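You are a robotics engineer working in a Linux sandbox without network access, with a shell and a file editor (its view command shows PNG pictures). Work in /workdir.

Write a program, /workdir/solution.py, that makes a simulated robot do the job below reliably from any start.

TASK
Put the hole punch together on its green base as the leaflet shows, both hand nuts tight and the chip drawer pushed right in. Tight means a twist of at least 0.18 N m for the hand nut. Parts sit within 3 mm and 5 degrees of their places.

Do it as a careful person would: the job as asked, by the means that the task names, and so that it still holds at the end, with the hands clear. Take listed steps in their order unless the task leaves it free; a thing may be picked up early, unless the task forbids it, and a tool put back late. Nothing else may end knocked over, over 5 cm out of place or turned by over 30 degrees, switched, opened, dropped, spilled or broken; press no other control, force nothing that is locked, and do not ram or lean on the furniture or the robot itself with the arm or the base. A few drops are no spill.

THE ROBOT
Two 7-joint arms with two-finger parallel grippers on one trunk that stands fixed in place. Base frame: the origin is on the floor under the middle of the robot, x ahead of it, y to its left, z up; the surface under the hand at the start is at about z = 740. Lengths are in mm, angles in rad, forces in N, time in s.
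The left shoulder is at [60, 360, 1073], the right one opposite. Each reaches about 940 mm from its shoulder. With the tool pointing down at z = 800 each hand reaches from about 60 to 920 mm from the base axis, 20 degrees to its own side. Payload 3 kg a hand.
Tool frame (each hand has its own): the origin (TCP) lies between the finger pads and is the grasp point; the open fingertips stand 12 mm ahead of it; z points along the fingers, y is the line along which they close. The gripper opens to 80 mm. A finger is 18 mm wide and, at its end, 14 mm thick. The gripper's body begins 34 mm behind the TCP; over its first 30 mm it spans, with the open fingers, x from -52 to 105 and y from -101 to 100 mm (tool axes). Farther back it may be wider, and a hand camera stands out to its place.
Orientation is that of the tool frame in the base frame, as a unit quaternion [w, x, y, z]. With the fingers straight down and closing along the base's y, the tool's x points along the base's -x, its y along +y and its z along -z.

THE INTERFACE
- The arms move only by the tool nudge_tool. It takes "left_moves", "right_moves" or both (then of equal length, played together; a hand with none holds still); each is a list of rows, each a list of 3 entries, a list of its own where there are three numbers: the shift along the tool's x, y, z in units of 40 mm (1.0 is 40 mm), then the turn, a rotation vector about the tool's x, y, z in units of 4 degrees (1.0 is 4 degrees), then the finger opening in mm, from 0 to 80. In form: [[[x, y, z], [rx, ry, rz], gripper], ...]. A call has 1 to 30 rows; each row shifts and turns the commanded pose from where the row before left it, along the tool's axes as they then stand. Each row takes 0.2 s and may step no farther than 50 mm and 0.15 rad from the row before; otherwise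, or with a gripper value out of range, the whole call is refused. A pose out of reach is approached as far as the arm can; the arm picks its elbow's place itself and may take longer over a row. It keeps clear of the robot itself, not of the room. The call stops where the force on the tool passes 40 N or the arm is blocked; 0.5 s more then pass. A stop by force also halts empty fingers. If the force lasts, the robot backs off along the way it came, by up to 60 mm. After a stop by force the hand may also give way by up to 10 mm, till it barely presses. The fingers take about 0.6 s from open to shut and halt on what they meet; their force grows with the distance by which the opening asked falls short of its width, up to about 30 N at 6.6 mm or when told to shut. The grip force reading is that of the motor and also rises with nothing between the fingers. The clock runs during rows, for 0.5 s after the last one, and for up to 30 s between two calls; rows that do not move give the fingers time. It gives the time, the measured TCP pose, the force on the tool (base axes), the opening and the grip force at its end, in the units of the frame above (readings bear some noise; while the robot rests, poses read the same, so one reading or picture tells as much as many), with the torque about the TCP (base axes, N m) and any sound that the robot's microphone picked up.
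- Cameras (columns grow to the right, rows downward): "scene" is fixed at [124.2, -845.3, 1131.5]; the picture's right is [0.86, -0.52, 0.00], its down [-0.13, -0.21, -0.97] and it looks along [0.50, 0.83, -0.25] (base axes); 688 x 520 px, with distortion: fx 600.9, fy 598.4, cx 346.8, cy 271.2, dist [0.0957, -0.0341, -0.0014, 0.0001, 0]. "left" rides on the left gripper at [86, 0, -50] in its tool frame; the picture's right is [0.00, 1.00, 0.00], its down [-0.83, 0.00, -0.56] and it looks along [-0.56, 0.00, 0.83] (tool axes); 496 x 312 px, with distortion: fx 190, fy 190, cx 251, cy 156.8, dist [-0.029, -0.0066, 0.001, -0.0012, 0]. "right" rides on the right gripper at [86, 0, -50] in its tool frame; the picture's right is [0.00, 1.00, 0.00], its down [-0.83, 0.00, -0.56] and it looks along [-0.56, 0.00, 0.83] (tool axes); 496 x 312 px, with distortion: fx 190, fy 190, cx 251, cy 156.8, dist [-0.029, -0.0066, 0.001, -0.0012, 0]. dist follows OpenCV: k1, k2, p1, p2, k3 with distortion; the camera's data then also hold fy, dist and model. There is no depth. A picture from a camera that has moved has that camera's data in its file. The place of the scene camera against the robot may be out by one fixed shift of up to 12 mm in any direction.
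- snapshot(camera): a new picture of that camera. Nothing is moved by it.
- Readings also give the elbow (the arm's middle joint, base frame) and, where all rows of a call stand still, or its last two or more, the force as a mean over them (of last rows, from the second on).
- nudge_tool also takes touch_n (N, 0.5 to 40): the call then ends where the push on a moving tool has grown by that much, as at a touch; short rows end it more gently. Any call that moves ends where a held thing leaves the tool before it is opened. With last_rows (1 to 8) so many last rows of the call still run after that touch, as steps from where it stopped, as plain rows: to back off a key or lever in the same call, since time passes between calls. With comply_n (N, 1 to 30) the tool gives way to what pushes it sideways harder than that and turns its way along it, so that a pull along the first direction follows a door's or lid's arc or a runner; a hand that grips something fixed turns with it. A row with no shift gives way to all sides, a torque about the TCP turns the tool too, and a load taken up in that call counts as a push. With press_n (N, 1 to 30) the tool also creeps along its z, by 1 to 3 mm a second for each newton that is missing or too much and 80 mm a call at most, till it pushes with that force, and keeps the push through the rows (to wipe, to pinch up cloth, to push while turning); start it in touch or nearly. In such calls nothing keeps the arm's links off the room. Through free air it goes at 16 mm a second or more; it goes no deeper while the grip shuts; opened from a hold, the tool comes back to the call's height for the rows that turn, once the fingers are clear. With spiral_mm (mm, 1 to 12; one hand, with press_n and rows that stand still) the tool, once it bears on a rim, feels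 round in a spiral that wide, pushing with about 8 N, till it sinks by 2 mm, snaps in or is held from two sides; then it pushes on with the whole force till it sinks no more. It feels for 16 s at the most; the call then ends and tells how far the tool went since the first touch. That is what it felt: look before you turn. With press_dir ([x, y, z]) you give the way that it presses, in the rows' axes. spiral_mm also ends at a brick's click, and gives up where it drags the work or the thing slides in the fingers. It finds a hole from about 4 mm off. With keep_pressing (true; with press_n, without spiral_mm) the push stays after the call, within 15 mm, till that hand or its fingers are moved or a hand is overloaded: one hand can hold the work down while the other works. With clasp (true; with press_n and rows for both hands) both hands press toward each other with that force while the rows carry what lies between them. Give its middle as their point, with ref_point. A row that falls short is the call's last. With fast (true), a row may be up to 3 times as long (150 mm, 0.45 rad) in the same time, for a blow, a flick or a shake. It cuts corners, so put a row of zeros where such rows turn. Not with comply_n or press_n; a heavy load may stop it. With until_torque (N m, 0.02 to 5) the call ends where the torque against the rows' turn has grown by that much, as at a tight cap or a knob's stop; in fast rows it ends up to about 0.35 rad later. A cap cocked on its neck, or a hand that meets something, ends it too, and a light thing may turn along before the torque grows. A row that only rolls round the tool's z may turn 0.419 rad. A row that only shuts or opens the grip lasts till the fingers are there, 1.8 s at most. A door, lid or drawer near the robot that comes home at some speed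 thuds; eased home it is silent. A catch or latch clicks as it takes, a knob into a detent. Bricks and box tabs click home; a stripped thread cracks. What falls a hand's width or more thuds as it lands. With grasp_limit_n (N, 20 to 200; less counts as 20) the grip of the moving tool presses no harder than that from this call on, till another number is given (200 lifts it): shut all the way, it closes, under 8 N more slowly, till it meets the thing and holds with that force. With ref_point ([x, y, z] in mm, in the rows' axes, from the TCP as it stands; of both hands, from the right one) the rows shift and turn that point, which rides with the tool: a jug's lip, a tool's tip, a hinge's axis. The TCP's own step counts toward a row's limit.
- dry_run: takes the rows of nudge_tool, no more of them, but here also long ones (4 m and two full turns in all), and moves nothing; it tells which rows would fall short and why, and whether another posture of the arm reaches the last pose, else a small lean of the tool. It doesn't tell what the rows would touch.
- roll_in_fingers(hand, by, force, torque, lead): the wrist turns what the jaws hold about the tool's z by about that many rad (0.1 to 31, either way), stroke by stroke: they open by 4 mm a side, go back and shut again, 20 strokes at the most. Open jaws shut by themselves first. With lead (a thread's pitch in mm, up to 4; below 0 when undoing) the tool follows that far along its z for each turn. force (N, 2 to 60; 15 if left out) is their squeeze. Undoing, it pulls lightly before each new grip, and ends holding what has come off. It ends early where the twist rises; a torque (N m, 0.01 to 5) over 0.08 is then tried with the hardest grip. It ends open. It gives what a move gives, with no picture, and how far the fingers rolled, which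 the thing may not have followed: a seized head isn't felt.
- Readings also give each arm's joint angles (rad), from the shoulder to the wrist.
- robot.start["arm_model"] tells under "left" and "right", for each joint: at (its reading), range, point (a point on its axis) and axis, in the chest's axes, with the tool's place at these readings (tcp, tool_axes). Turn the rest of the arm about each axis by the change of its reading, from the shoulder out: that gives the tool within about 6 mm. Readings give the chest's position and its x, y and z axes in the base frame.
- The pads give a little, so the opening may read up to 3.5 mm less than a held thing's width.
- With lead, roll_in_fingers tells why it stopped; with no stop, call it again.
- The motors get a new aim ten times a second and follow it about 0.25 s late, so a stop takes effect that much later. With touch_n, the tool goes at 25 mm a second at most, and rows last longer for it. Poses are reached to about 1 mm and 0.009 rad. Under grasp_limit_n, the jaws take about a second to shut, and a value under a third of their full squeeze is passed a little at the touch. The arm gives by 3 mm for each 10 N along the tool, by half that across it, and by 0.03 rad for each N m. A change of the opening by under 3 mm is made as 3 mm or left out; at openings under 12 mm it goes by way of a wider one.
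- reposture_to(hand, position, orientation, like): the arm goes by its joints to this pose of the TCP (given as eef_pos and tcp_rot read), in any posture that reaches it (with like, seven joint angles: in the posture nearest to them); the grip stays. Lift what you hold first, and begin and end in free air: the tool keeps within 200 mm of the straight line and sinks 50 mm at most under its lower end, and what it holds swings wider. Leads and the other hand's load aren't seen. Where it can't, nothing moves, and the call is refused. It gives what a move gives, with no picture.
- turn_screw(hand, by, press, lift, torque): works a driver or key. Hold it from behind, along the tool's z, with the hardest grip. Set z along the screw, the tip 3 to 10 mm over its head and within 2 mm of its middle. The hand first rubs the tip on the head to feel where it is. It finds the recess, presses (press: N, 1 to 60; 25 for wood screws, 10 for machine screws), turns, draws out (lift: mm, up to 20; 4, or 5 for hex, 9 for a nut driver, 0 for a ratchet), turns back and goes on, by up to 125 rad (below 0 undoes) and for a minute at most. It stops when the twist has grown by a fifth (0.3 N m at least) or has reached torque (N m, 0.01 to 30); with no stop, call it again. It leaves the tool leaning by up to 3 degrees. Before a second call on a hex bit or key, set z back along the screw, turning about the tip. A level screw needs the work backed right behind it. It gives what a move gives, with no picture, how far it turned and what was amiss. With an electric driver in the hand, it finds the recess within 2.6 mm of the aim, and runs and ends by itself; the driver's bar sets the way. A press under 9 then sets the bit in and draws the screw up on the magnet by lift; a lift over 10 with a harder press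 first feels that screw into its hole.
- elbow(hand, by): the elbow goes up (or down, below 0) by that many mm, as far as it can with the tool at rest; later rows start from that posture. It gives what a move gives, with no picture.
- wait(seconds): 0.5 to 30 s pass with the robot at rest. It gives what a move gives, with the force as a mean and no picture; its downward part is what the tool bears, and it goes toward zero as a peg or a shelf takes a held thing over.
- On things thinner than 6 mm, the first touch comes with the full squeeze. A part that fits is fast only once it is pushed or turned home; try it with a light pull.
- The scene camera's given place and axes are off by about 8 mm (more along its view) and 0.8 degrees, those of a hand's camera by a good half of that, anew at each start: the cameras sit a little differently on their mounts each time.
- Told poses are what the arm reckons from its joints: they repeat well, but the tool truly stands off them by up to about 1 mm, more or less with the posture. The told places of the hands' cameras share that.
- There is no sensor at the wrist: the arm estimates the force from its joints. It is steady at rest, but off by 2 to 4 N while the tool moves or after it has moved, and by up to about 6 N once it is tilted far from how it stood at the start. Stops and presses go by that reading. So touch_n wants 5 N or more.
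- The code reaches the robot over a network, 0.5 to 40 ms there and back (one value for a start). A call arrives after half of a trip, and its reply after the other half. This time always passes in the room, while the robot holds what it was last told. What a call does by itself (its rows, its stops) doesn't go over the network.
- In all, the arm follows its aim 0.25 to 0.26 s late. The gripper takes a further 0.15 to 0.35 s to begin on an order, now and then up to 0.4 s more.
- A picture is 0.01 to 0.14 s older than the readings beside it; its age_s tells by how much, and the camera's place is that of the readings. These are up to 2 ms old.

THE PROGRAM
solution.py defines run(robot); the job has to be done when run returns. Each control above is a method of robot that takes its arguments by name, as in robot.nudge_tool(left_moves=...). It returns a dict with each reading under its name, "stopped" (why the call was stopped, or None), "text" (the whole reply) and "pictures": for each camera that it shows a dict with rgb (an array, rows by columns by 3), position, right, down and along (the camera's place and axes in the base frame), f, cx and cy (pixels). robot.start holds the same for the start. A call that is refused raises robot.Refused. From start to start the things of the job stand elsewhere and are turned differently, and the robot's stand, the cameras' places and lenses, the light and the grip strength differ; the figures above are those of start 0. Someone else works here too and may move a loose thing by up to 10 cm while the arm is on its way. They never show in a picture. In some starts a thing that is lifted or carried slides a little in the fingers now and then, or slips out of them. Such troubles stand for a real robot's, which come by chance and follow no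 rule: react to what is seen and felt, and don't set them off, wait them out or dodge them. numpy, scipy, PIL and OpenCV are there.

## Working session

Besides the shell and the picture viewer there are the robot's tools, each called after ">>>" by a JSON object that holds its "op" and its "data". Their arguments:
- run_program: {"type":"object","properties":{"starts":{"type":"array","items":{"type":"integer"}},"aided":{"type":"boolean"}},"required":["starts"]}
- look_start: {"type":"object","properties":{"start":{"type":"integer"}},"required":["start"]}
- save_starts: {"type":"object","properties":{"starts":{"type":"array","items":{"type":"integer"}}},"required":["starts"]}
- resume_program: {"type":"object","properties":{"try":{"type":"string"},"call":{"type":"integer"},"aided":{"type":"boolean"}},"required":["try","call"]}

Start 0 reads:
time: 0.0
left_eef_pos: [527.0, 252.4, 1094.1]
left_tcp_rot: [0.0, 0.0, 1.0, 0.0]
left_wrist_force: [0.0, 0.0, 0.0]
left_ft_torque: [0.0, 0.0, 0.0]
left_width: 80.0
left_grip_force: 0.1
left_joint angles: [0.124, -0.223, 0.096, 2.257, 0.023, 1.107, 0.208]
left_elbow: [68.9, 351.0, 1399.1]
right_eef_pos: [521.2, -199.0, 1090.2]
right_tcp_rot: [-0.001, 0.0, 1.0, 0.0]
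right_wrist_force: [0.0, 0.0, 0.0]
right_ft_torque: [0.0, 0.0, 0.0]
right_width: 80.0
right_grip_force: 0.1
right_joint angles: [0.215, -0.19, 0.115, 2.234, 0.024, 1.1, 0.318]
right_elbow: [78.0, -346.0, 1399.0]
chest position: [-0.0, 0.0, 1073.2]
chest axes: [[1.0, -0.0002, 0.0], [0.0002, 1.0, 0.0], [0.0, 0.0, 1.0]]
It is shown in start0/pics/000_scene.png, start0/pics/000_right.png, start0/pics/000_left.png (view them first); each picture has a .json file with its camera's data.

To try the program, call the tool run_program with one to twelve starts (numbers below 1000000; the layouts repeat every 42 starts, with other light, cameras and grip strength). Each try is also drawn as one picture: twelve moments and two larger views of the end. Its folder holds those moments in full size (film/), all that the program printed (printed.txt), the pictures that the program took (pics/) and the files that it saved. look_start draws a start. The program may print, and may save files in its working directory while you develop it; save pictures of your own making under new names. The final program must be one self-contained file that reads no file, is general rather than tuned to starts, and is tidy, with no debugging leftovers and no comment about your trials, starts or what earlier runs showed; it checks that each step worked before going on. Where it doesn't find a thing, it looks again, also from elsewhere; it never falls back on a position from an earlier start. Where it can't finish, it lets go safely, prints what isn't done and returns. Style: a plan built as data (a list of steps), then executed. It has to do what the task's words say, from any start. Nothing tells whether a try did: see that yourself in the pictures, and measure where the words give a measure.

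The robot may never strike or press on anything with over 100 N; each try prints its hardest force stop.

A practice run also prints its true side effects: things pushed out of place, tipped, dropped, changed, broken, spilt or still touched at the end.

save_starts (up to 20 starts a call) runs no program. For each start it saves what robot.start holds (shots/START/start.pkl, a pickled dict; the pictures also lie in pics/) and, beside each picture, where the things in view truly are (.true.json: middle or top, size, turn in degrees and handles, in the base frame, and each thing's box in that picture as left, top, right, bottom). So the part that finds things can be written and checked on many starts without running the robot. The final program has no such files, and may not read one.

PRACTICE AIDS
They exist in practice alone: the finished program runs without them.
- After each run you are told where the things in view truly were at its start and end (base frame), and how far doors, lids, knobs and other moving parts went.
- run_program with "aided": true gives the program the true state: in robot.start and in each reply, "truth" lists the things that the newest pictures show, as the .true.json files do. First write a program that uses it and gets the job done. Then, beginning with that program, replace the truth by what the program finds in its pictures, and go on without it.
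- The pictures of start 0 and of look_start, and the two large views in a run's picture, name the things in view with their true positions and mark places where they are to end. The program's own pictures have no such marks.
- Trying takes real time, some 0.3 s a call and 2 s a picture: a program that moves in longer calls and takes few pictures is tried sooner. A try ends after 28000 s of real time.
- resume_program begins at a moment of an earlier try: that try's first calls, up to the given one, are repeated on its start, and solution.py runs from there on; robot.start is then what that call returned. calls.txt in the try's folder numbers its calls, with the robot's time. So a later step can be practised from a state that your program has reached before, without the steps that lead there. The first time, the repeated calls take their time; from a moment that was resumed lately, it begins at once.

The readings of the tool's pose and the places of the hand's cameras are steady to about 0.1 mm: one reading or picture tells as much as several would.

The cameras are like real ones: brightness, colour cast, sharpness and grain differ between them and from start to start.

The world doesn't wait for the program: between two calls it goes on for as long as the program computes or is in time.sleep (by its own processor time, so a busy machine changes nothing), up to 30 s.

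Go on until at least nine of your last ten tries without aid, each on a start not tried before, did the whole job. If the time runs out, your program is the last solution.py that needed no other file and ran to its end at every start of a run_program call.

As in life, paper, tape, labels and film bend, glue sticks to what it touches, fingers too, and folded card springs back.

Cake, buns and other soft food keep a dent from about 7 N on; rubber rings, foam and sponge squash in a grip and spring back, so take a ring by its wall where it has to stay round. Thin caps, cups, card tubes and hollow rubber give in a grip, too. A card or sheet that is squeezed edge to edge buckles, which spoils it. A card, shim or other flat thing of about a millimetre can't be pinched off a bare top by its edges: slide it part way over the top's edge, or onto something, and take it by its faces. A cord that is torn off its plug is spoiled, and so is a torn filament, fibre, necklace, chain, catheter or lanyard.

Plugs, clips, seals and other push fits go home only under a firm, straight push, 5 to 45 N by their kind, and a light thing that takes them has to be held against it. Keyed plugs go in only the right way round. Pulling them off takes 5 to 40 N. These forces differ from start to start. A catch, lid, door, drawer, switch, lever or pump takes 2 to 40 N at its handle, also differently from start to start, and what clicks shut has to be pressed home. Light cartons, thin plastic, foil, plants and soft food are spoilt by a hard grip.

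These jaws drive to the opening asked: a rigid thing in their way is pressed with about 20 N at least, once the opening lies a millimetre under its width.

```bash
cd /workdir; ls -laR . | head -50; nproc; free -g; python3 -V; pip list 2>/dev/null | head -80
```

```text
.:
total 16
drwxr-xr-x  4 agent agent 4096 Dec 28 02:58 .
drwxr-xr-x 22 root  root  4096 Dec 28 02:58 ..
drwxr-xr-x  2 agent agent 4096 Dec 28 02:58 pics
drwxr-xr-x  3 agent agent 4096 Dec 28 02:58 start0

./pics:
total 8
drwxr-xr-x 2 agent agent 4096 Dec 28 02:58 .
drwxr-xr-x 4 agent agent 4096 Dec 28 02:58 ..

./start0:
total 12
drwxr-xr-x 3 agent agent 4096 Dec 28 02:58 .
drwxr-xr-x 4 agent agent 4096 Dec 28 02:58 ..
drwxr-xr-x 2 agent agent 4096 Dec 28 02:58 pics

./start0/pics:
total 948
drwxr-xr-x 2 agent agent   4096 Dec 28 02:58 .
drwxr-xr-x 3 agent agent   4096 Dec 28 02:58 ..
-rw-r--r-- 1 agent agent    272 Jan  1  1970 000_left.json
-rw-r--r-- 1 agent agent 225454 Jan  1  1970 000_left.png
-rw-r--r-- 1 agent agent    273 Jan  1  1970 000_right.json
-rw-r--r-- 1 agent agent 229722 Jan  1  1970 000_right.png
-rw-r--r-- 1 agent agent    275 Jan  1  1970 000_scene.json
-rw-r--r-- 1 agent agent 486068 Jan  1  1970 000_scene.png
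2
               total        used        free      shared  buff/cache   available
Mem:               3           0           3           0           0           3
Swap:              0           0           0
Python 3.13.15
```

View /workdir/start0/pics/000_scene.png

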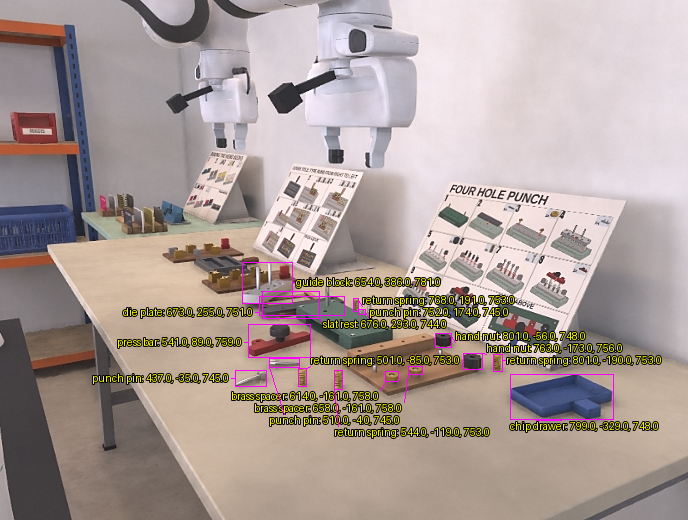

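View /workdir/start0/pics/000_right.png

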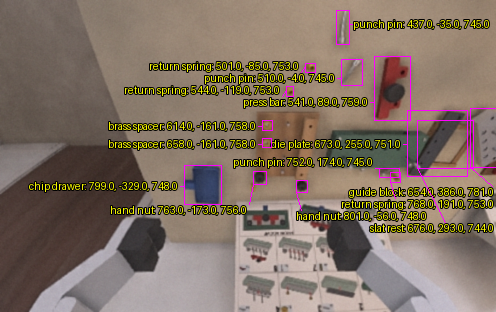

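View /workdir/start0/pics/000_left.png

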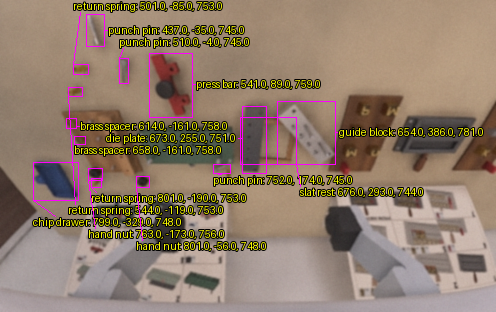

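>>> {"op": "save_starts", "data": {"starts": [0,1,2,3,4,5,6,7,8,9,10,11,12,13,14,15,16,17,18,19]}}

```text
shots/0: start.pkl, pics/000_scene.true.json, pics/000_right.true.json, pics/000_left.true.json
shots/1: start.pkl, pics/000_scene.true.json, pics/000_right.true.json, pics/000_left.true.json
shots/2: start.pkl, pics/000_scene.true.json, pics/000_right.true.json, pics/000_left.true.json
shots/3: start.pkl, pics/000_scene.true.json, pics/000_right.true.json, pics/000_left.true.json
shots/4: start.pkl, pics/000_scene.true.json, pics/000_right.true.json, pics/000_left.true.json
shots/5: start.pkl, pics/000_scene.true.json, pics/000_right.true.json, pics/000_left.true.json
shots/6: start.pkl, pics/000_scene.true.json, pics/000_right.true.json, pics/000_left.true.json
shots/7: start.pkl, pics/000_scene.true.json, pics/000_right.true.json, pics/000_left.true.json
shots/8: start.pkl, pics/000_scene.true.json, pics/000_right.true.json, pics/000_left.true.json
shots/9: start.pkl, pics/000_scene.true.json, pics/000_right.true.json, pics/000_left.true.json
shots/10: start.pkl, pics/000_scene.true.json, pics/000_right.true.json, pics/000_left.true.json
shots/11: start.pkl, pics/000_scene.true.json, pics/000_right.true.json, pics/000_left.true.json
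shots/12: start.pkl, pics/000_scene.true.json, pics/000_right.true.json, pics/000_left.true.json
shots/13: start.pkl, pics/000_scene.true.json, pics/000_right.true.json, pics/000_left.true.json
shots/14: start.pkl, pics/000_scene.true.json, pics/000_right.true.json, pics/000_left.true.json
shots/15: start.pkl, pics/000_scene.true.json, pics/000_right.true.json, pics/000_left.true.json
shots/16: start.pkl, pics/000_scene.true.json, pics/000_right.true.json, pics/000_left.true.json
shots/17: start.pkl, pics/000_scene.true.json, pics/000_right.true.json, pics/000_left.true.json
shots/18: start.pkl, pics/000_scene.true.json, pics/000_right.true.json, pics/000_left.true.json
shots/19: start.pkl, pics/000_scene.true.json, pics/000_right.true.json, pics/000_left.true.json
```

```bash
cd /workdir; cat start0/pics/*.json; python3 -c "
import numpy, scipy, cv2, PIL
print(numpy.__version__, scipy.__version__, cv2.__version__, PIL.__version__)
"; python3 -c "help('modules')" 2>/dev/null | tr -s ' \n' ' ' | head -c 5000; which gcc g++ cc
```

```text
{"position": [441.2, 251.9, 1144.9], "right": [-0.0006, 1.0, 0.0019], "down": [0.8264, -0.0006, 0.5631], "along": [0.5631, 0.0019, -0.8264], "f": 190.0, "cx": 251.0, "cy": 156.8, "fy": 190.0, "dist": [-0.029, -0.0066, 0.001, -0.0012, 0], "model": "radial", "age_s": 0.026}{"position": [435.3, -198.5, 1140.4], "right": [-0.0002, 1.0, 0.0007], "down": [0.8266, -0.0003, 0.5628], "along": [0.5628, 0.0007, -0.8266], "f": 190.0, "cx": 251.0, "cy": 156.8, "fy": 190.0, "dist": [-0.029, -0.0066, 0.001, -0.0012, 0], "model": "radial", "age_s": 0.046}{"position": [124.2, -845.3, 1131.5], "right": [0.8566, -0.516, 0.0], "down": [-0.1288, -0.2138, -0.9684], "along": [0.4996, 0.8295, -0.2496], "f": 600.9, "cx": 346.8, "cy": 271.2, "fy": 598.4, "dist":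 [0.0957, -0.0341, -0.0014, 0.0001, 0], "model": "radial", "age_s": 0.053}2.3.5 1.16.1 4.12.0 12.3.0
 Please wait a moment while I gather a list of all available modules... OpenGL _stat fcntl readline PIL _statistics filecmp reprlib __future__ _string fileinput resource __hello__ _strptime fnmatch rlcompleter __phello__ _struct fractions robot_link _abc _suggestions fsspec runpy _aix_support _symtable ftplib sched _android_support _sysconfig functools scipy _apple_support _sysconfigdata__linux_x86_64-linux-gnu gc secrets _ast _testbuffer genericpath select _asyncio _testcapi getopt selectors _bisect _testclinic getpass shelve _blake2 _testclinic_limited gettext shlex _bz2 _testexternalinspection glfw shutil _codecs _testimportmultiple glob signal _codecs_cn _testinternalcapi graphlib site _codecs_hk _testlimitedcapi grp smtplib _codecs_iso2022 _testmultiphase gzip socket _codecs_jp _testsinglephase hashlib socketserver _codecs_kr _thread heapq sqlite3 _codecs_tw _threading_local hmac sre_compile _collections _tokenize html sre_constants _collections_abc _tracemalloc http sre_parse _colorize _typing idlelib ssl _compat_pickle _uuid imaplib stat _compression _warnings importlib statistics _contextvars _weakref importlib_resources string _csv _weakrefset inspect stringprep _ctypes _xxtestfuzz io struct _ctypes_test _zoneinfo ipaddress subprocess _curses abc itertools symtable _curses_panel absl json sys _datetime antigravity keyword sysconfig _dbm argparse linecache syslog _decimal array locale tabnanny _elementtree ast logging tarfile _functools asyncio lzma tempfile _gdbm atexit mailbox termios _hashlib base64 marshal test _heapq bdb math textwrap _imp binascii mimetypes this _interpchannels bisect mmap threading _interpqueues builtins modulefinder time _interpreters bz2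 mujoco timeit _io cProfile multiprocessing tkinter _ios_support calendar netrc token _json cmath ntpath tokenize _locale cmd nturl2path tomllib _lsprof code numbers trace _lzma codecs numpy traceback _markupbase codeop opcode tracemalloc _md5 collections operator tty _multibytecodec colorsys optparse turtle _multiprocessing compileall os turtledemo _opcode concurrent pathlib types _opcode_metadata configparser pdb typing _operator contextlib pickle typing_extensions _osx_support contextvars pickletools unicodedata _pickle copy pkgutil unittest _posixshmem copyreg platform urllib _posixsubprocess csv plistlib uuid _py_abc ctypes poplib venv _pydatetime curses posix warnings _pydecimal cv2 posixpath wave _pyio dataclasses pprint weakref _pylong datetime profile webbrowser _pyrepl dbm pstats wsgiref _queue decimal pty xml _random difflib pwd xmlrpc _sha1 dis py_compile xxlimited _sha2 doctest pyclbr xxlimited_35 _sha3 email pydoc xxsubtype _signal encodings pydoc_data zipapp _sitebuiltins ensurepip pyexpat zipfile _socket enum queue zipimport _sqlite3 errno quopri zipp _sre etils random zlib _ssl faulthandler re zoneinfo Enter any module name to get more help. Or, type "modules spam" to search for modules whose name or summary contain the string "spam". which: no gcc in (/usr/local/sbin:/usr/local/bin:/usr/sbin:/usr/bin:/sbin:/bin)
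which: no g++ in (/usr/local/sbin:/usr/local/bin:/usr/sbin:/usr/bin:/sbin:/bin)
which: no cc in (/usr/local/sbin:/usr/local/bin:/usr/sbin:/usr/bin:/sbin:/bin)
```

```bash
cd /workdir; ls -R shots/0; cat shots/0/pics/000_scene.true.json; echo; cat shots/0/pics/000_right.true.json; echo;  python3 -c "
import pickle
d=pickle.load(open('shots/0/start.pkl','rb'))
for k,v in d.items():
    if k=='pictures':
        for c,p in v.items():
            print(c,{a:(b if a!='rgb' else b.shape) for a,b in p.items()})
    else: print(k,v)
"
```

```text
shots/0:
pics
start.pkl

shots/0/pics:
000_left.json
000_left.png
000_left.true.json
000_right.json
000_right.png
000_right.true.json
000_scene.json
000_scene.png
000_scene.true.json
{"time_s": 0.0, "things": [{"name": "die plate", "centre": [673.0, 255.0, 751.0], "size": [180.0, 44.0, 6.0], "yaw": -4.0, "tilt": 0, "foot_top_z": [748.0, 754.0], "box": [259, 296, 344, 315]}, {"name": "guide block", "centre": [654.0, 386.0, 781.0], "size": [180.0, 44.0, 70.0], "yaw": 42.0, "tilt": 4, "foot_top_z": [740.0, 822.0], "box": [242, 262, 292, 303]}, {"name": "brass spacer", "centre": [614.0, -161.0, 758.0], "size": [20.0, 20.0, 5.0], "yaw": -90.0, "tilt": 0, "foot_top_z": [756.0, 761.0], "box": [385, 371, 398, 381]}, {"name": "brass spacer", "centre": [658.0, -161.0, 758.0], "size": [20.0, 20.0, 5.0], "yaw": -90.0, "tilt": 0, "foot_top_z": [756.0, 761.0], "box": [408, 366, 422, 374]}, {"name": "return spring", "centre": [501.0, -85.0, 753.0], "size": [12.0, 12.0, 26.0], "yaw": 124.0, "tilt": 0, "foot_top_z": [740.0, 766.0], "box": [298, 368, 306, 386]}, {"name": "punch pin", "centre": [510.0, -4.0, 745.0], "size": [14.0, 14.0, 49.0], "yaw": -114.0, "tilt": 84, "foot_top_z": [734.0, 756.0], "box": [269, 358, 299, 367]}, {"name": "return spring",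 "centre": [801.0, -190.0, 753.0], "size": [12.0, 12.0, 26.0], "yaw": 37.0, "tilt": 0, "foot_top_z": [740.0, 766.0], "box": [493, 354, 502, 371]}, {"name": "punch pin", "centre": [752.0, 174.0, 745.0], "size": [14.0, 14.0, 49.0], "yaw": 28.0, "tilt": 84, "foot_top_z": [733.0, 758.0], "box": [358, 309, 365, 314]}, {"name": "return spring", "centre": [768.0, 191.0, 753.0], "size": [12.0, 12.0, 26.0], "yaw": 27.0, "tilt": 0, "foot_top_z": [740.0, 766.0], "box": [353, 298, 358, 311]}, {"name": "punch pin", "centre": [437.0, -35.0, 745.0], "size": [14.0, 14.0, 49.0], "yaw": 93.0, "tilt": 84, "foot_top_z": [736.0, 755.0], "box": [235, 370, 266, 386]}, {"name": "return spring", "centre": [544.0, -119.0, 753.0], "size": [12.0, 12.0, 26.0], "yaw": 23.0, "tilt": 0, "foot_top_z": [740.0, 766.0], "box": [334, 370, 342, 389]}, {"name": "press bar", "centre": [541.0, 89.0, 759.0], "size": [124.0, 49.0, 38.0], "yaw": 10.0, "tilt": 0, "foot_top_z": [740.0, 778.0], "box": [248, 324, 310, 357]}, {"name": "chip drawer", "centre": [799.0, -329.0, 748.0], "size": [128.0, 94.0, 16.0], "yaw": -6.0, "tilt": 0, "foot_top_z": [740.0, 756.0], "box": [510, 374, 613, 419]}, {"name": "hand nut", "centre": [763.0, -173.0, 756.0], "size": [30.0, 29.0, 16.0], "yaw": -101.0, "tilt": 0, "foot_top_z": [748.0, 764.0], "box": [463, 353, 482, 369]}, {"name": "hand nut", "centre": [801.0, -56.0, 748.0], "size": [30.0, 29.0, 16.0], "yaw": -105.0, "tilt": 0, "foot_top_z": [740.0, 756.0], "box": [435, 333, 451, 347]}, {"name": "slat rest", "centre": [676.0, 293.0, 744.0], "size": [122.0, 136.0, 8.0], "yaw": -4.0, "tilt": 0, "foot_top_z": [740.0, 748.0], "box": [262, 291, 319, 318]}]}
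{"time_s": 0.0, "things": [{"name": "die plate", "centre": [673.0, 255.0, 751.0], "size": [180.0, 44.0, 6.0], "yaw": -4.0, "tilt": 0, "foot_top_z": [748.0, 754.0], "box": [407, 110, 467, 176]}, {"name": "guide block", "centre": [654.0, 386.0, 781.0], "size": [180.0, 44.0, 70.0], "yaw": 42.0, "tilt": 4, "foot_top_z": [740.0, 822.0], "box": [470, 108, 514, 167]}, {"name": "brass spacer", "centre": [614.0, -161.0, 758.0], "size": [20.0, 20.0, 5.0], "yaw": -90.0, "tilt": 0, "foot_top_z": [756.0, 761.0], "box": [262, 120, 272, 130]}, {"name": "brass spacer", "centre": [658.0, -161.0, 758.0], "size": [20.0, 20.0, 5.0], "yaw": -90.0, "tilt": 0, "foot_top_z": [756.0, 761.0], "box": [262, 138, 271, 147]}, {"name": "return spring", "centre": [501.0, -85.0, 753.0], "size": [12.0, 12.0, 26.0], "yaw": 124.0, "tilt": 0, "foot_top_z": [740.0, 766.0], "box": [305, 63, 315, 72]}, {"name": "punch pin", "centre": [510.0, -4.0, 745.0], "size": [14.0, 14.0, 49.0], "yaw": -114.0, "tilt": 84, "foot_top_z": [734.0, 756.0], "box": [341, 59, 362, 85]}, {"name": "return spring", "centre": [801.0, -190.0, 753.0], "size": [12.0, 12.0, 26.0], "yaw": 37.0, "tilt": 0, "foot_top_z": [740.0, 766.0]}, {"name": "punch pin", "centre": [752.0, 174.0, 745.0], "size": [14.0, 14.0, 49.0], "yaw": 28.0, "tilt": 84, "foot_top_z": [733.0, 758.0], "box": [379, 168, 399, 177]}, {"name": "return spring", "centre": [768.0, 191.0, 753.0], "size": [12.0, 12.0, 26.0], "yaw": 27.0, "tilt": 0, "foot_top_z": [740.0, 766.0], "box": [390, 172, 400, 182]}, {"name": "punch pin", "centre": [437.0, -35.0, 745.0], "size": [14.0, 14.0, 49.0], "yaw": 93.0, "tilt": 84, "foot_top_z": [736.0, 755.0], "box": [336, 10, 349, 44]}, {"name": "return spring", "centre": [544.0, -119.0, 753.0], "size": [12.0, 12.0, 26.0], "yaw": 23.0, "tilt": 0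, "foot_top_z": [740.0, 766.0], "box": [286, 86, 293, 96]}, {"name": "press bar", "centre": [541.0, 89.0, 759.0], "size": [124.0, 49.0, 38.0], "yaw": 10.0, "tilt": 0, "foot_top_z": [740.0, 778.0], "box": [374, 56, 410, 120]}, {"name": "chip drawer", "centre": [799.0, -329.0, 748.0], "size": [128.0, 94.0, 16.0], "yaw": -6.0, "tilt": 0, "foot_top_z": [740.0, 756.0], "box": [184, 165, 221, 204]}, {"name": "hand nut", "centre": [763.0, -173.0, 756.0], "size": [30.0, 29.0, 16.0], "yaw": -101.0, "tilt": 0, "foot_top_z": [748.0, 764.0], "box": [253, 171, 266, 184]}, {"name": "hand nut", "centre": [801.0, -56.0, 748.0], "size": [30.0, 29.0, 16.0], "yaw": -105.0, "tilt": 0, "foot_top_z": [740.0, 756.0], "box": [296, 180, 307, 192]}, {"name": "slat rest", "centre": [676.0, 293.0, 744.0], "size": [122.0, 136.0, 8.0], "yaw": -4.0, "tilt": 0, "foot_top_z": [740.0, 748.0], "box": [417, 120, 473, 168]}]}
stopped None
text time: 0.0
left_eef_pos: [527.0, 252.4, 1094.1]
left_tcp_rot: [0.0, 0.0, 1.0, 0.0]
left_wrist_force: [0.0, 0.0, 0.0]
left_ft_torque: [0.0, 0.0, 0.0]
left_width: 80.0
left_grip_force: 0.1
left_joint angles: [0.124, -0.223, 0.096, 2.257, 0.023, 1.107, 0.208]
left_elbow: [68.9, 351.0, 1399.1]
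right_eef_pos: [521.2, -199.0, 1090.2]
right_tcp_rot: [-0.001, 0.0, 1.0, 0.0]
right_wrist_force: [0.0, 0.0, 0.0]
right_ft_torque: [0.0, 0.0, 0.0]
right_width: 80.0
right_grip_force: 0.1
right_joint angles: [0.215, -0.19, 0.115, 2.234, 0.024, 1.1, 0.318]
right_elbow: [78.0, -346.0, 1399.0]
chest position: [-0.0, 0.0, 1073.2]
chest axes: [[1.0, -0.0002, 0.0], [0.0002, 1.0, 0.0], [0.0, 0.0, 1.0]]
time 0.0
left_eef_pos [527.0, 252.4, 1094.1]
left_tcp_rot [0.0, 0.0, 1.0, 0.0]
left_wrist_force [0.0, 0.0, 0.0]
left_ft_torque [0.0, 0.0, 0.0]
left_width 80.0
left_grip_force 0.1
left_joint angles [0.124, -0.223, 0.096, 2.257, 0.023, 1.107, 0.208]
left_elbow [68.9, 351.0, 1399.1]
right_eef_pos [521.2, -199.0, 1090.2]
right_tcp_rot [-0.001, 0.0, 1.0, 0.0]
right_wrist_force [0.0, 0.0, 0.0]
right_ft_torque [0.0, 0.0, 0.0]
right_width 80.0
right_grip_force 0.1
right_joint angles [0.215, -0.19, 0.115, 2.234, 0.024, 1.1, 0.318]
right_elbow [78.0, -346.0, 1399.0]
chest position [-0.0, 0.0, 1073.2]
chest axes [[1.0, -0.0002, 0.0], [0.0002, 1.0, 0.0], [0.0, 0.0, 1.0]]
scene {'position': array([ 124.2, -845.3, 1131.5]), 'right': array([ 0.8566, -0.516 ,  0.    ]), 'down': array([-0.1288, -0.2138, -0.9684]), 'along': array([ 0.4996,  0.8295, -0.2496]), 'f': 600.9, 'cx': 346.8, 'cy': 271.2, 'fy': 598.4, 'dist': array([ 0.0957, -0.0341, -0.0014,  0.0001,  0.    ]), 'model': 'radial', 'age_s': 0.053, 'rgb': (520, 688, 3)}
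right {'position': array([ 435.3, -198.5, 1140.4]), 'right': array([-2.e-04,  1.e+00,  7.e-04]), 'down': array([ 8.266e-01, -3.000e-04,  5.628e-01]), 'along': array([ 5.628e-01,  7.000e-04, -8.266e-01]), 'f': 190.0, 'cx': 251.0, 'cy': 156.8, 'fy': 190.0, 'dist': array([-0.029 , -0.0066,  0.001 , -0.0012,  0.    ]), 'model': 'radial', 'age_s': 0.046, 'rgb': (312, 496, 3)}
left {'position': array([ 441.2,  251.9, 1144.9]), 'right': array([-6.0e-04,  1.0e+00,  1.9e-03]), 'down': array([ 8.264e-01, -6.000e-04,  5.631e-01]), 'along': array([ 0.5631,  0.0019, -0.8264]), 'f': 190.0, 'cx': 251.0, 'cy': 156.8, 'fy': 190.0, 'dist': array([-0.029 , -0.0066,  0.001 , -0.0012,  0.    ]), 'model': 'radial', 'age_s': 0.026, 'rgb': (312, 496, 3)}
arm_model {'left': {'at': [0.12479, -0.2227, 0.09564, 2.25706, 0.02356, 1.10689, 0.20735], 'range': [[-2.86234, 2.86234], [-1.72788, 1.72788], [-2.86234, 2.86234], [0.10472, 3.03687], [-2.86234, 2.86234], [-0.57596, 3.12414], [-3.64774, 2.07694]], 'point': [[60.0, 360.0, 0.0], [60.0, 360.0, 0.0], [-9.2, 368.7, 308.2], [69.3, 350.9, 326.3], [441.0, 270.6, 228.0], [441.0, 270.6, 228.0], [527.0, 252.5, 121.0]], 'axis': [[0.0, 0.0, -1.0], [0.1244, 0.9922, 0.0], [0.2191, -0.0275, -0.9753], [0.2163, 0.9761, 0.0211], [-0.8748, 0.1842, 0.448], [0.206, 0.9785, 0.0], [0.0006, -0.0002, 1.0]], 'slides': [False, False, False, False, False, False, False], 'tcp': [526.9, 252.6, 21.0], 'tool_axes': [[-1.0, 0.0001, 0.0006], [0.0001, 1.0, 0.0002], [-0.0006, 0.0002, -1.0]]}, 'right': {'at': [0.2152, -0.19111, 0.11502, 2.23385, 0.02409, 1.09903, 0.31765], 'range': [[-2.86234, 2.86234], [-1.72788, 1.72788], [-2.86234, 2.86234], [0.10472, 3.03687], [-2.86234, 2.86234], [-0.57596, 3.12414], [-3.64774, 2.07694]], 'point': [[60.0, -360.0, 0.0], [60.0, -360.0, 0.0], [1.4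, -372.8, 310.2], [77.9, -346.4, 325.8], [437.8, -226.2, 224.3], [437.8, -226.2, 224.3], [521.3, -198.8, 117.2]], 'axis': [[0.0, 0.0, 1.0], [-0.2136, 0.9769, 0.0], [-0.1856, -0.0406, 0.9818], [-0.3222, 0.9464, -0.0218], [0.8458, 0.2775, -0.4556], [-0.3119, 0.9501, -0.0004], [-0.001, -0.0008, -1.0]], 'slides': [False, False, False, False, False, False, False], 'tcp': [521.2, -198.9, 17.2], 'tool_axes': [[-1.0, 0.0004, 0.001], [0.0004, 1.0, -0.0008], [-0.001, -0.0008, -1.0]]}}
```

View /workdir/shots/0/pics/000_scene.png

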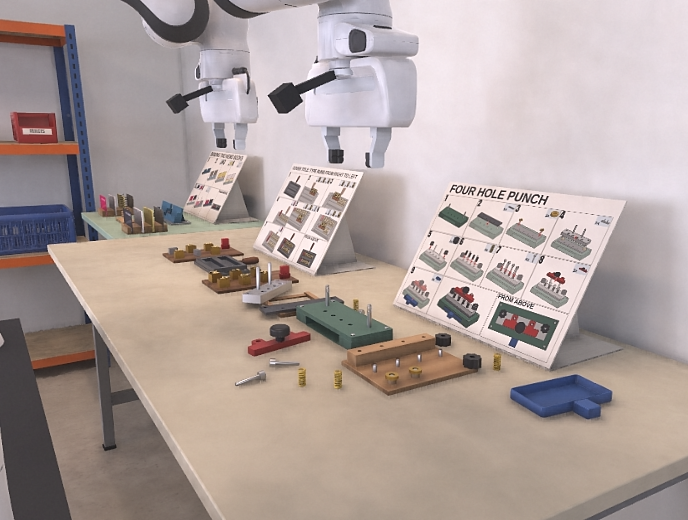

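```bash
cd /workdir; mkdir -p v; cat > crop.py <<'E'
import sys
from PIL import Image
p=sys.argv[1]; b=list(map(int,sys.argv[2:6])); s=float(sys.argv[6]); o=sys.argv[7] if len(sys.argv)>7 else 'v/c.png'
im=Image.open(p).convert('RGB').crop(b); im=im.resize((int(im.width*s),int(im.height*s)),Image.BICUBIC); im.save(o)
E
python3 crop.py shots/0/pics/000_scene.png 400 175 640 375 5 v/a.png; python3 crop.py shots/0/pics/000_scene.png 220 250 520 410 5 v/b.png
python3 -c "
from PIL import Image
ims=[Image.open(f'shots/{i}/pics/000_scene.png').convert('RGB') for i in range(1,7)]
W=Image.new('RGB',(688*3,520*2))
for k,i in enumerate(ims): W.paste(i,(688*(k%3),520*(k//3)))
W.save('v/c.png')"
```

```text
(no output)
```

View /workdir/v/a.png

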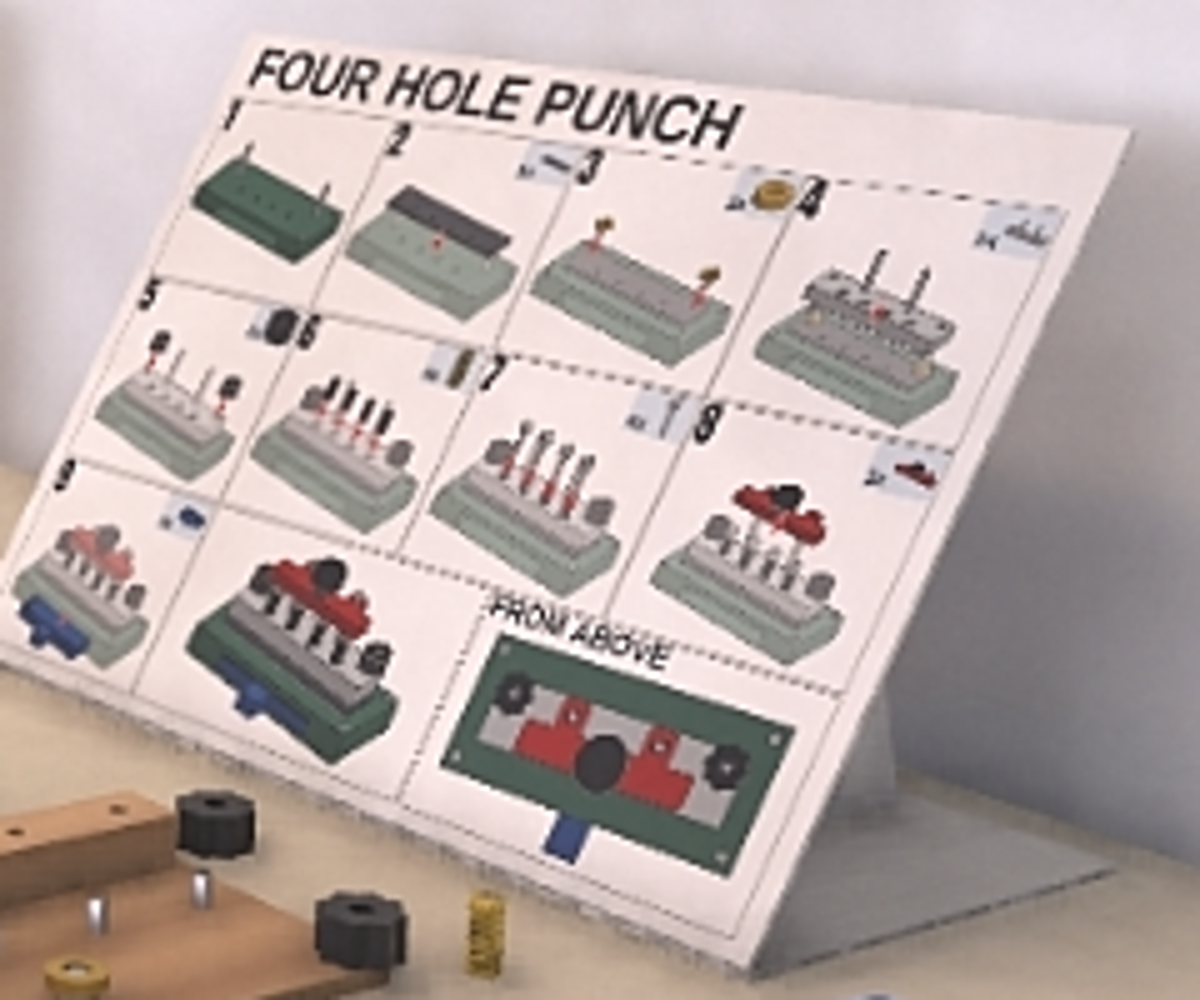

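View /workdir/v/b.png

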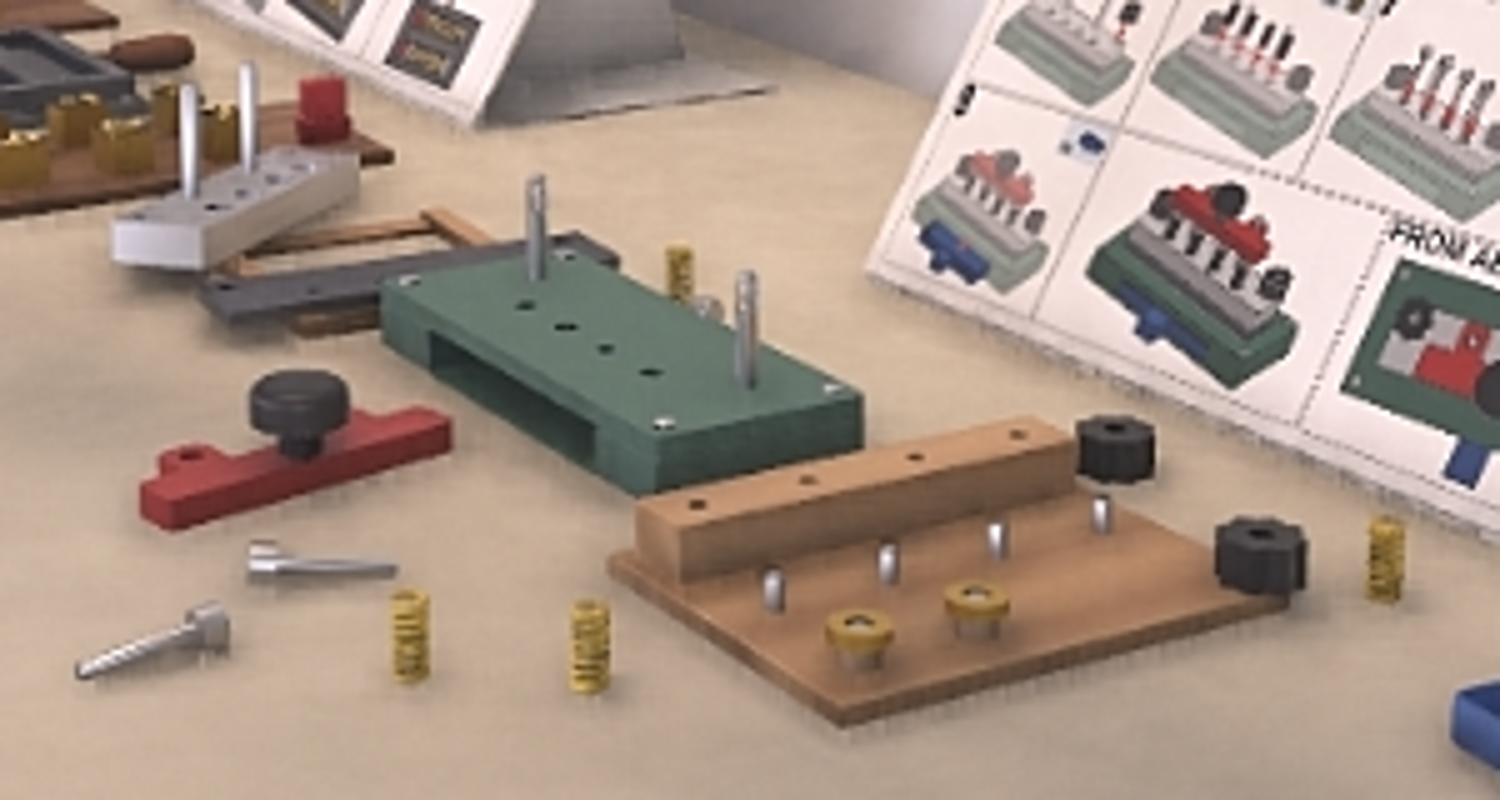

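View /workdir/v/c.png

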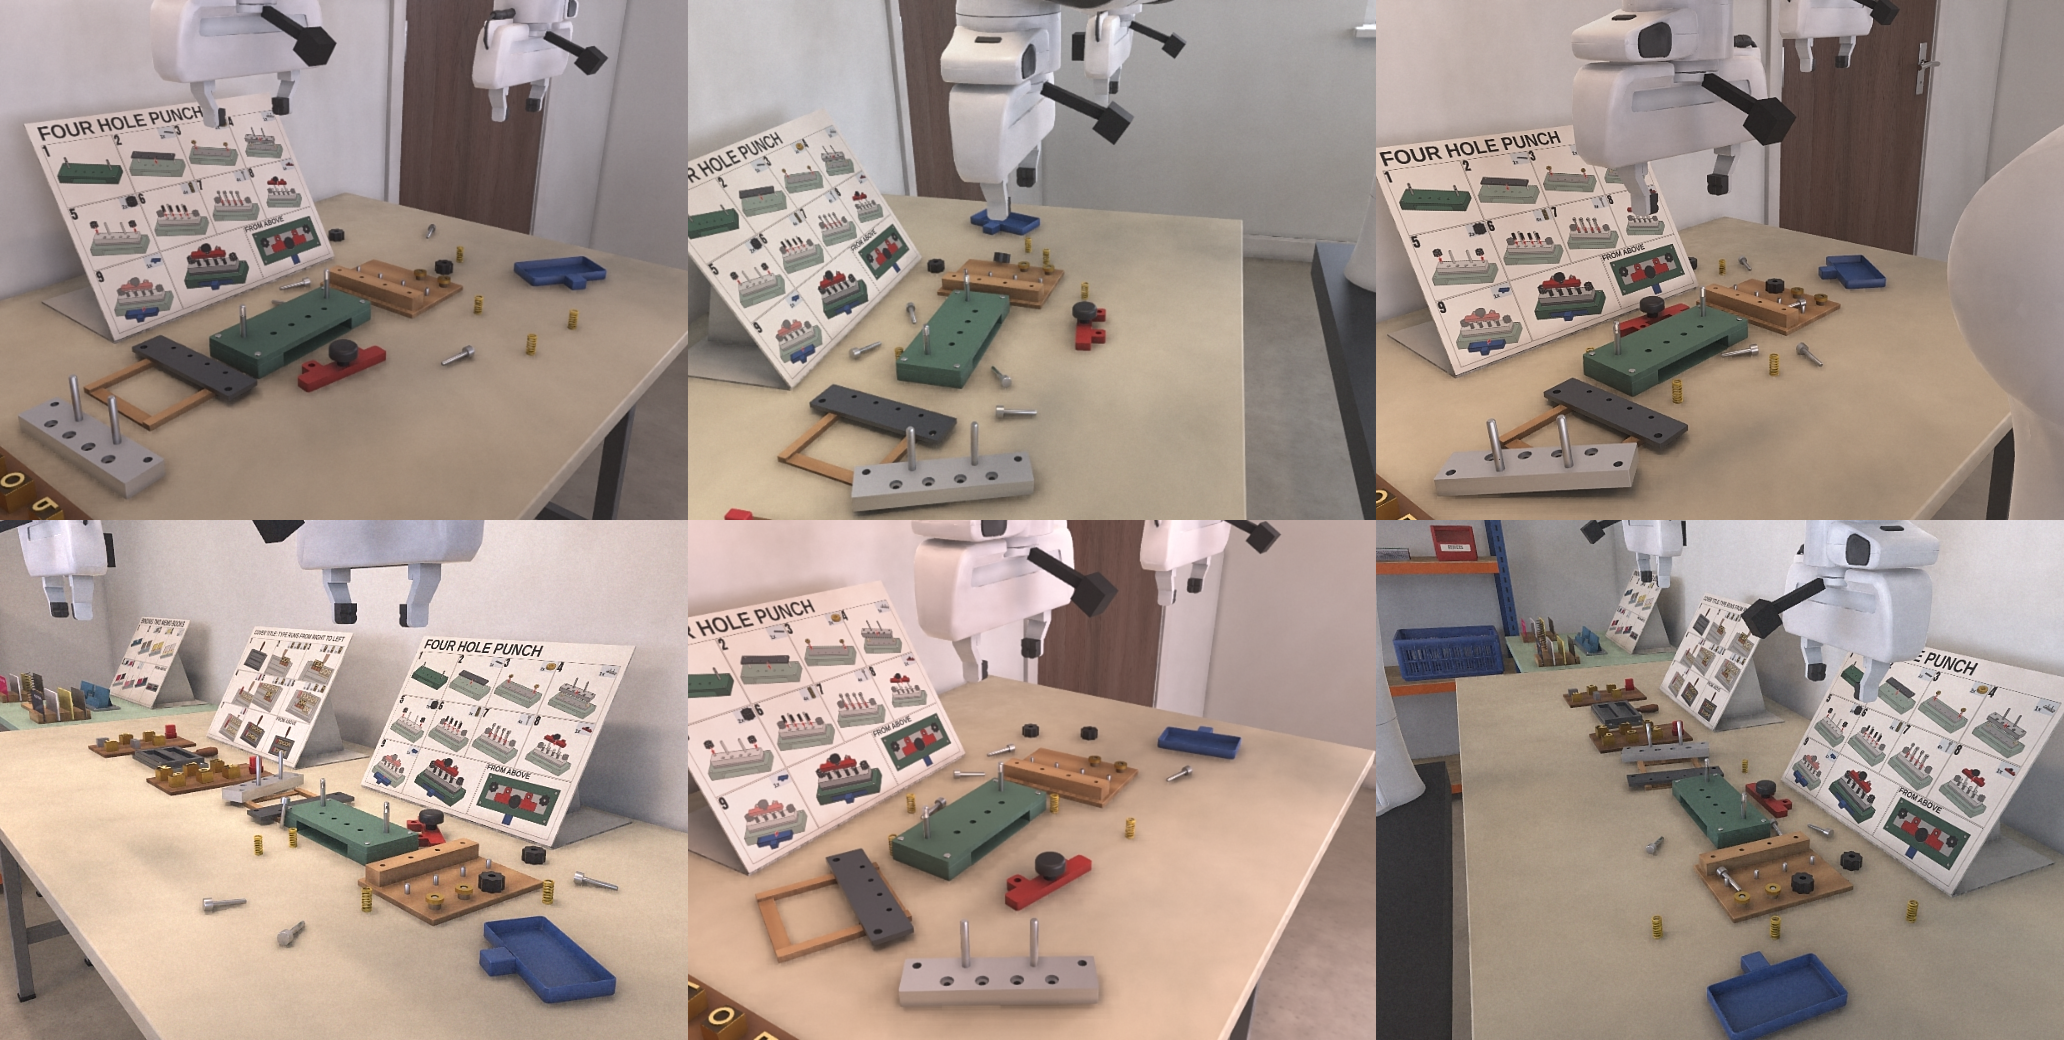

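>>> {"op": "save_starts", "data": {"starts": [20,21,22,23,24,25,26,27,28,29,30,31,32,33,34,35,36,37,38,39]}}

```text
shots/20: start.pkl, pics/000_scene.true.json, pics/000_right.true.json, pics/000_left.true.json
shots/21: start.pkl, pics/000_scene.true.json, pics/000_right.true.json, pics/000_left.true.json
shots/22: start.pkl, pics/000_scene.true.json, pics/000_right.true.json, pics/000_left.true.json
shots/23: start.pkl, pics/000_scene.true.json, pics/000_right.true.json, pics/000_left.true.json
shots/24: start.pkl, pics/000_scene.true.json, pics/000_right.true.json, pics/000_left.true.json
shots/25: start.pkl, pics/000_scene.true.json, pics/000_right.true.json, pics/000_left.true.json
shots/26: start.pkl, pics/000_scene.true.json, pics/000_right.true.json, pics/000_left.true.json
shots/27: start.pkl, pics/000_scene.true.json, pics/000_right.true.json, pics/000_left.true.json
shots/28: start.pkl, pics/000_scene.true.json, pics/000_right.true.json, pics/000_left.true.json
shots/29: start.pkl, pics/000_scene.true.json, pics/000_right.true.json, pics/000_left.true.json
shots/30: start.pkl, pics/000_scene.true.json, pics/000_right.true.json, pics/000_left.true.json
shots/31: start.pkl, pics/000_scene.true.json, pics/000_right.true.json, pics/000_left.true.json
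shots/32: start.pkl, pics/000_scene.true.json, pics/000_right.true.json, pics/000_left.true.json
shots/33: start.pkl, pics/000_scene.true.json, pics/000_right.true.json, pics/000_left.true.json
shots/34: start.pkl, pics/000_scene.true.json, pics/000_right.true.json, pics/000_left.true.json
shots/35: start.pkl, pics/000_scene.true.json, pics/000_right.true.json, pics/000_left.true.json
shots/36: start.pkl, pics/000_scene.true.json, pics/000_right.true.json, pics/000_left.true.json
shots/37: start.pkl, pics/000_scene.true.json, pics/000_right.true.json, pics/000_left.true.json
shots/38: start.pkl, pics/000_scene.true.json, pics/000_right.true.json, pics/000_left.true.json
shots/39: start.pkl, pics/000_scene.true.json, pics/000_right.true.json, pics/000_left.true.json
```

>>> {"op": "save_starts", "data": {"starts": [40,41,42,43,44,84]}}

```text
shots/40: start.pkl, pics/000_scene.true.json, pics/000_right.true.json, pics/000_left.true.json
shots/41: start.pkl, pics/000_scene.true.json, pics/000_right.true.json, pics/000_left.true.json
shots/42: start.pkl, pics/000_scene.true.json, pics/000_right.true.json, pics/000_left.true.json
shots/43: start.pkl, pics/000_scene.true.json, pics/000_right.true.json, pics/000_left.true.json
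shots/44: start.pkl, pics/000_scene.true.json, pics/000_right.true.json, pics/000_left.true.json
shots/84: start.pkl, pics/000_scene.true.json, pics/000_right.true.json, pics/000_left.true.json
```

>>> {"op": "look_start", "data": {"start": 5}}

```text
time: 0.0
left_eef_pos: [560.5, 142.7, 1019.5]
left_tcp_rot: [0.0, 0.002, 1.0, 0.0]
left_wrist_force: [0.0, 0.0, 0.0]
left_ft_torque: [0.0, 0.0, 0.0]
left_width: 80.1
left_grip_force: 0.0
left_joint angles: [0.319, 0.049, 0.091, 2.147, -0.005, 0.946, 0.41]
left_elbow: [150.0, 321.9, 1384.9]
right_eef_pos: [526.1, -203.7, 1032.6]
right_tcp_rot: [0.0, 0.0, 1.0, 0.0]
right_wrist_force: [0.0, 0.0, 0.0]
right_ft_torque: [0.0, 0.0, 0.0]
right_width: 80.1
right_grip_force: 0.1
right_joint angles: [0.222, -0.122, 0.099, 2.316, 0.014, 0.948, 0.312]
right_elbow: [100.0, -343.0, 1397.1]
chest position: [0.2, -0.2, 1072.9]
chest axes: [[1.0, -0.0002, 0.0], [0.0002, 1.0, 0.0], [0.0, 0.0, 1.0]]
pictures: runs/004_start5/pics/000_scene.png, runs/004_start5/pics/000_right.png, runs/004_start5/pics/000_left.png
```

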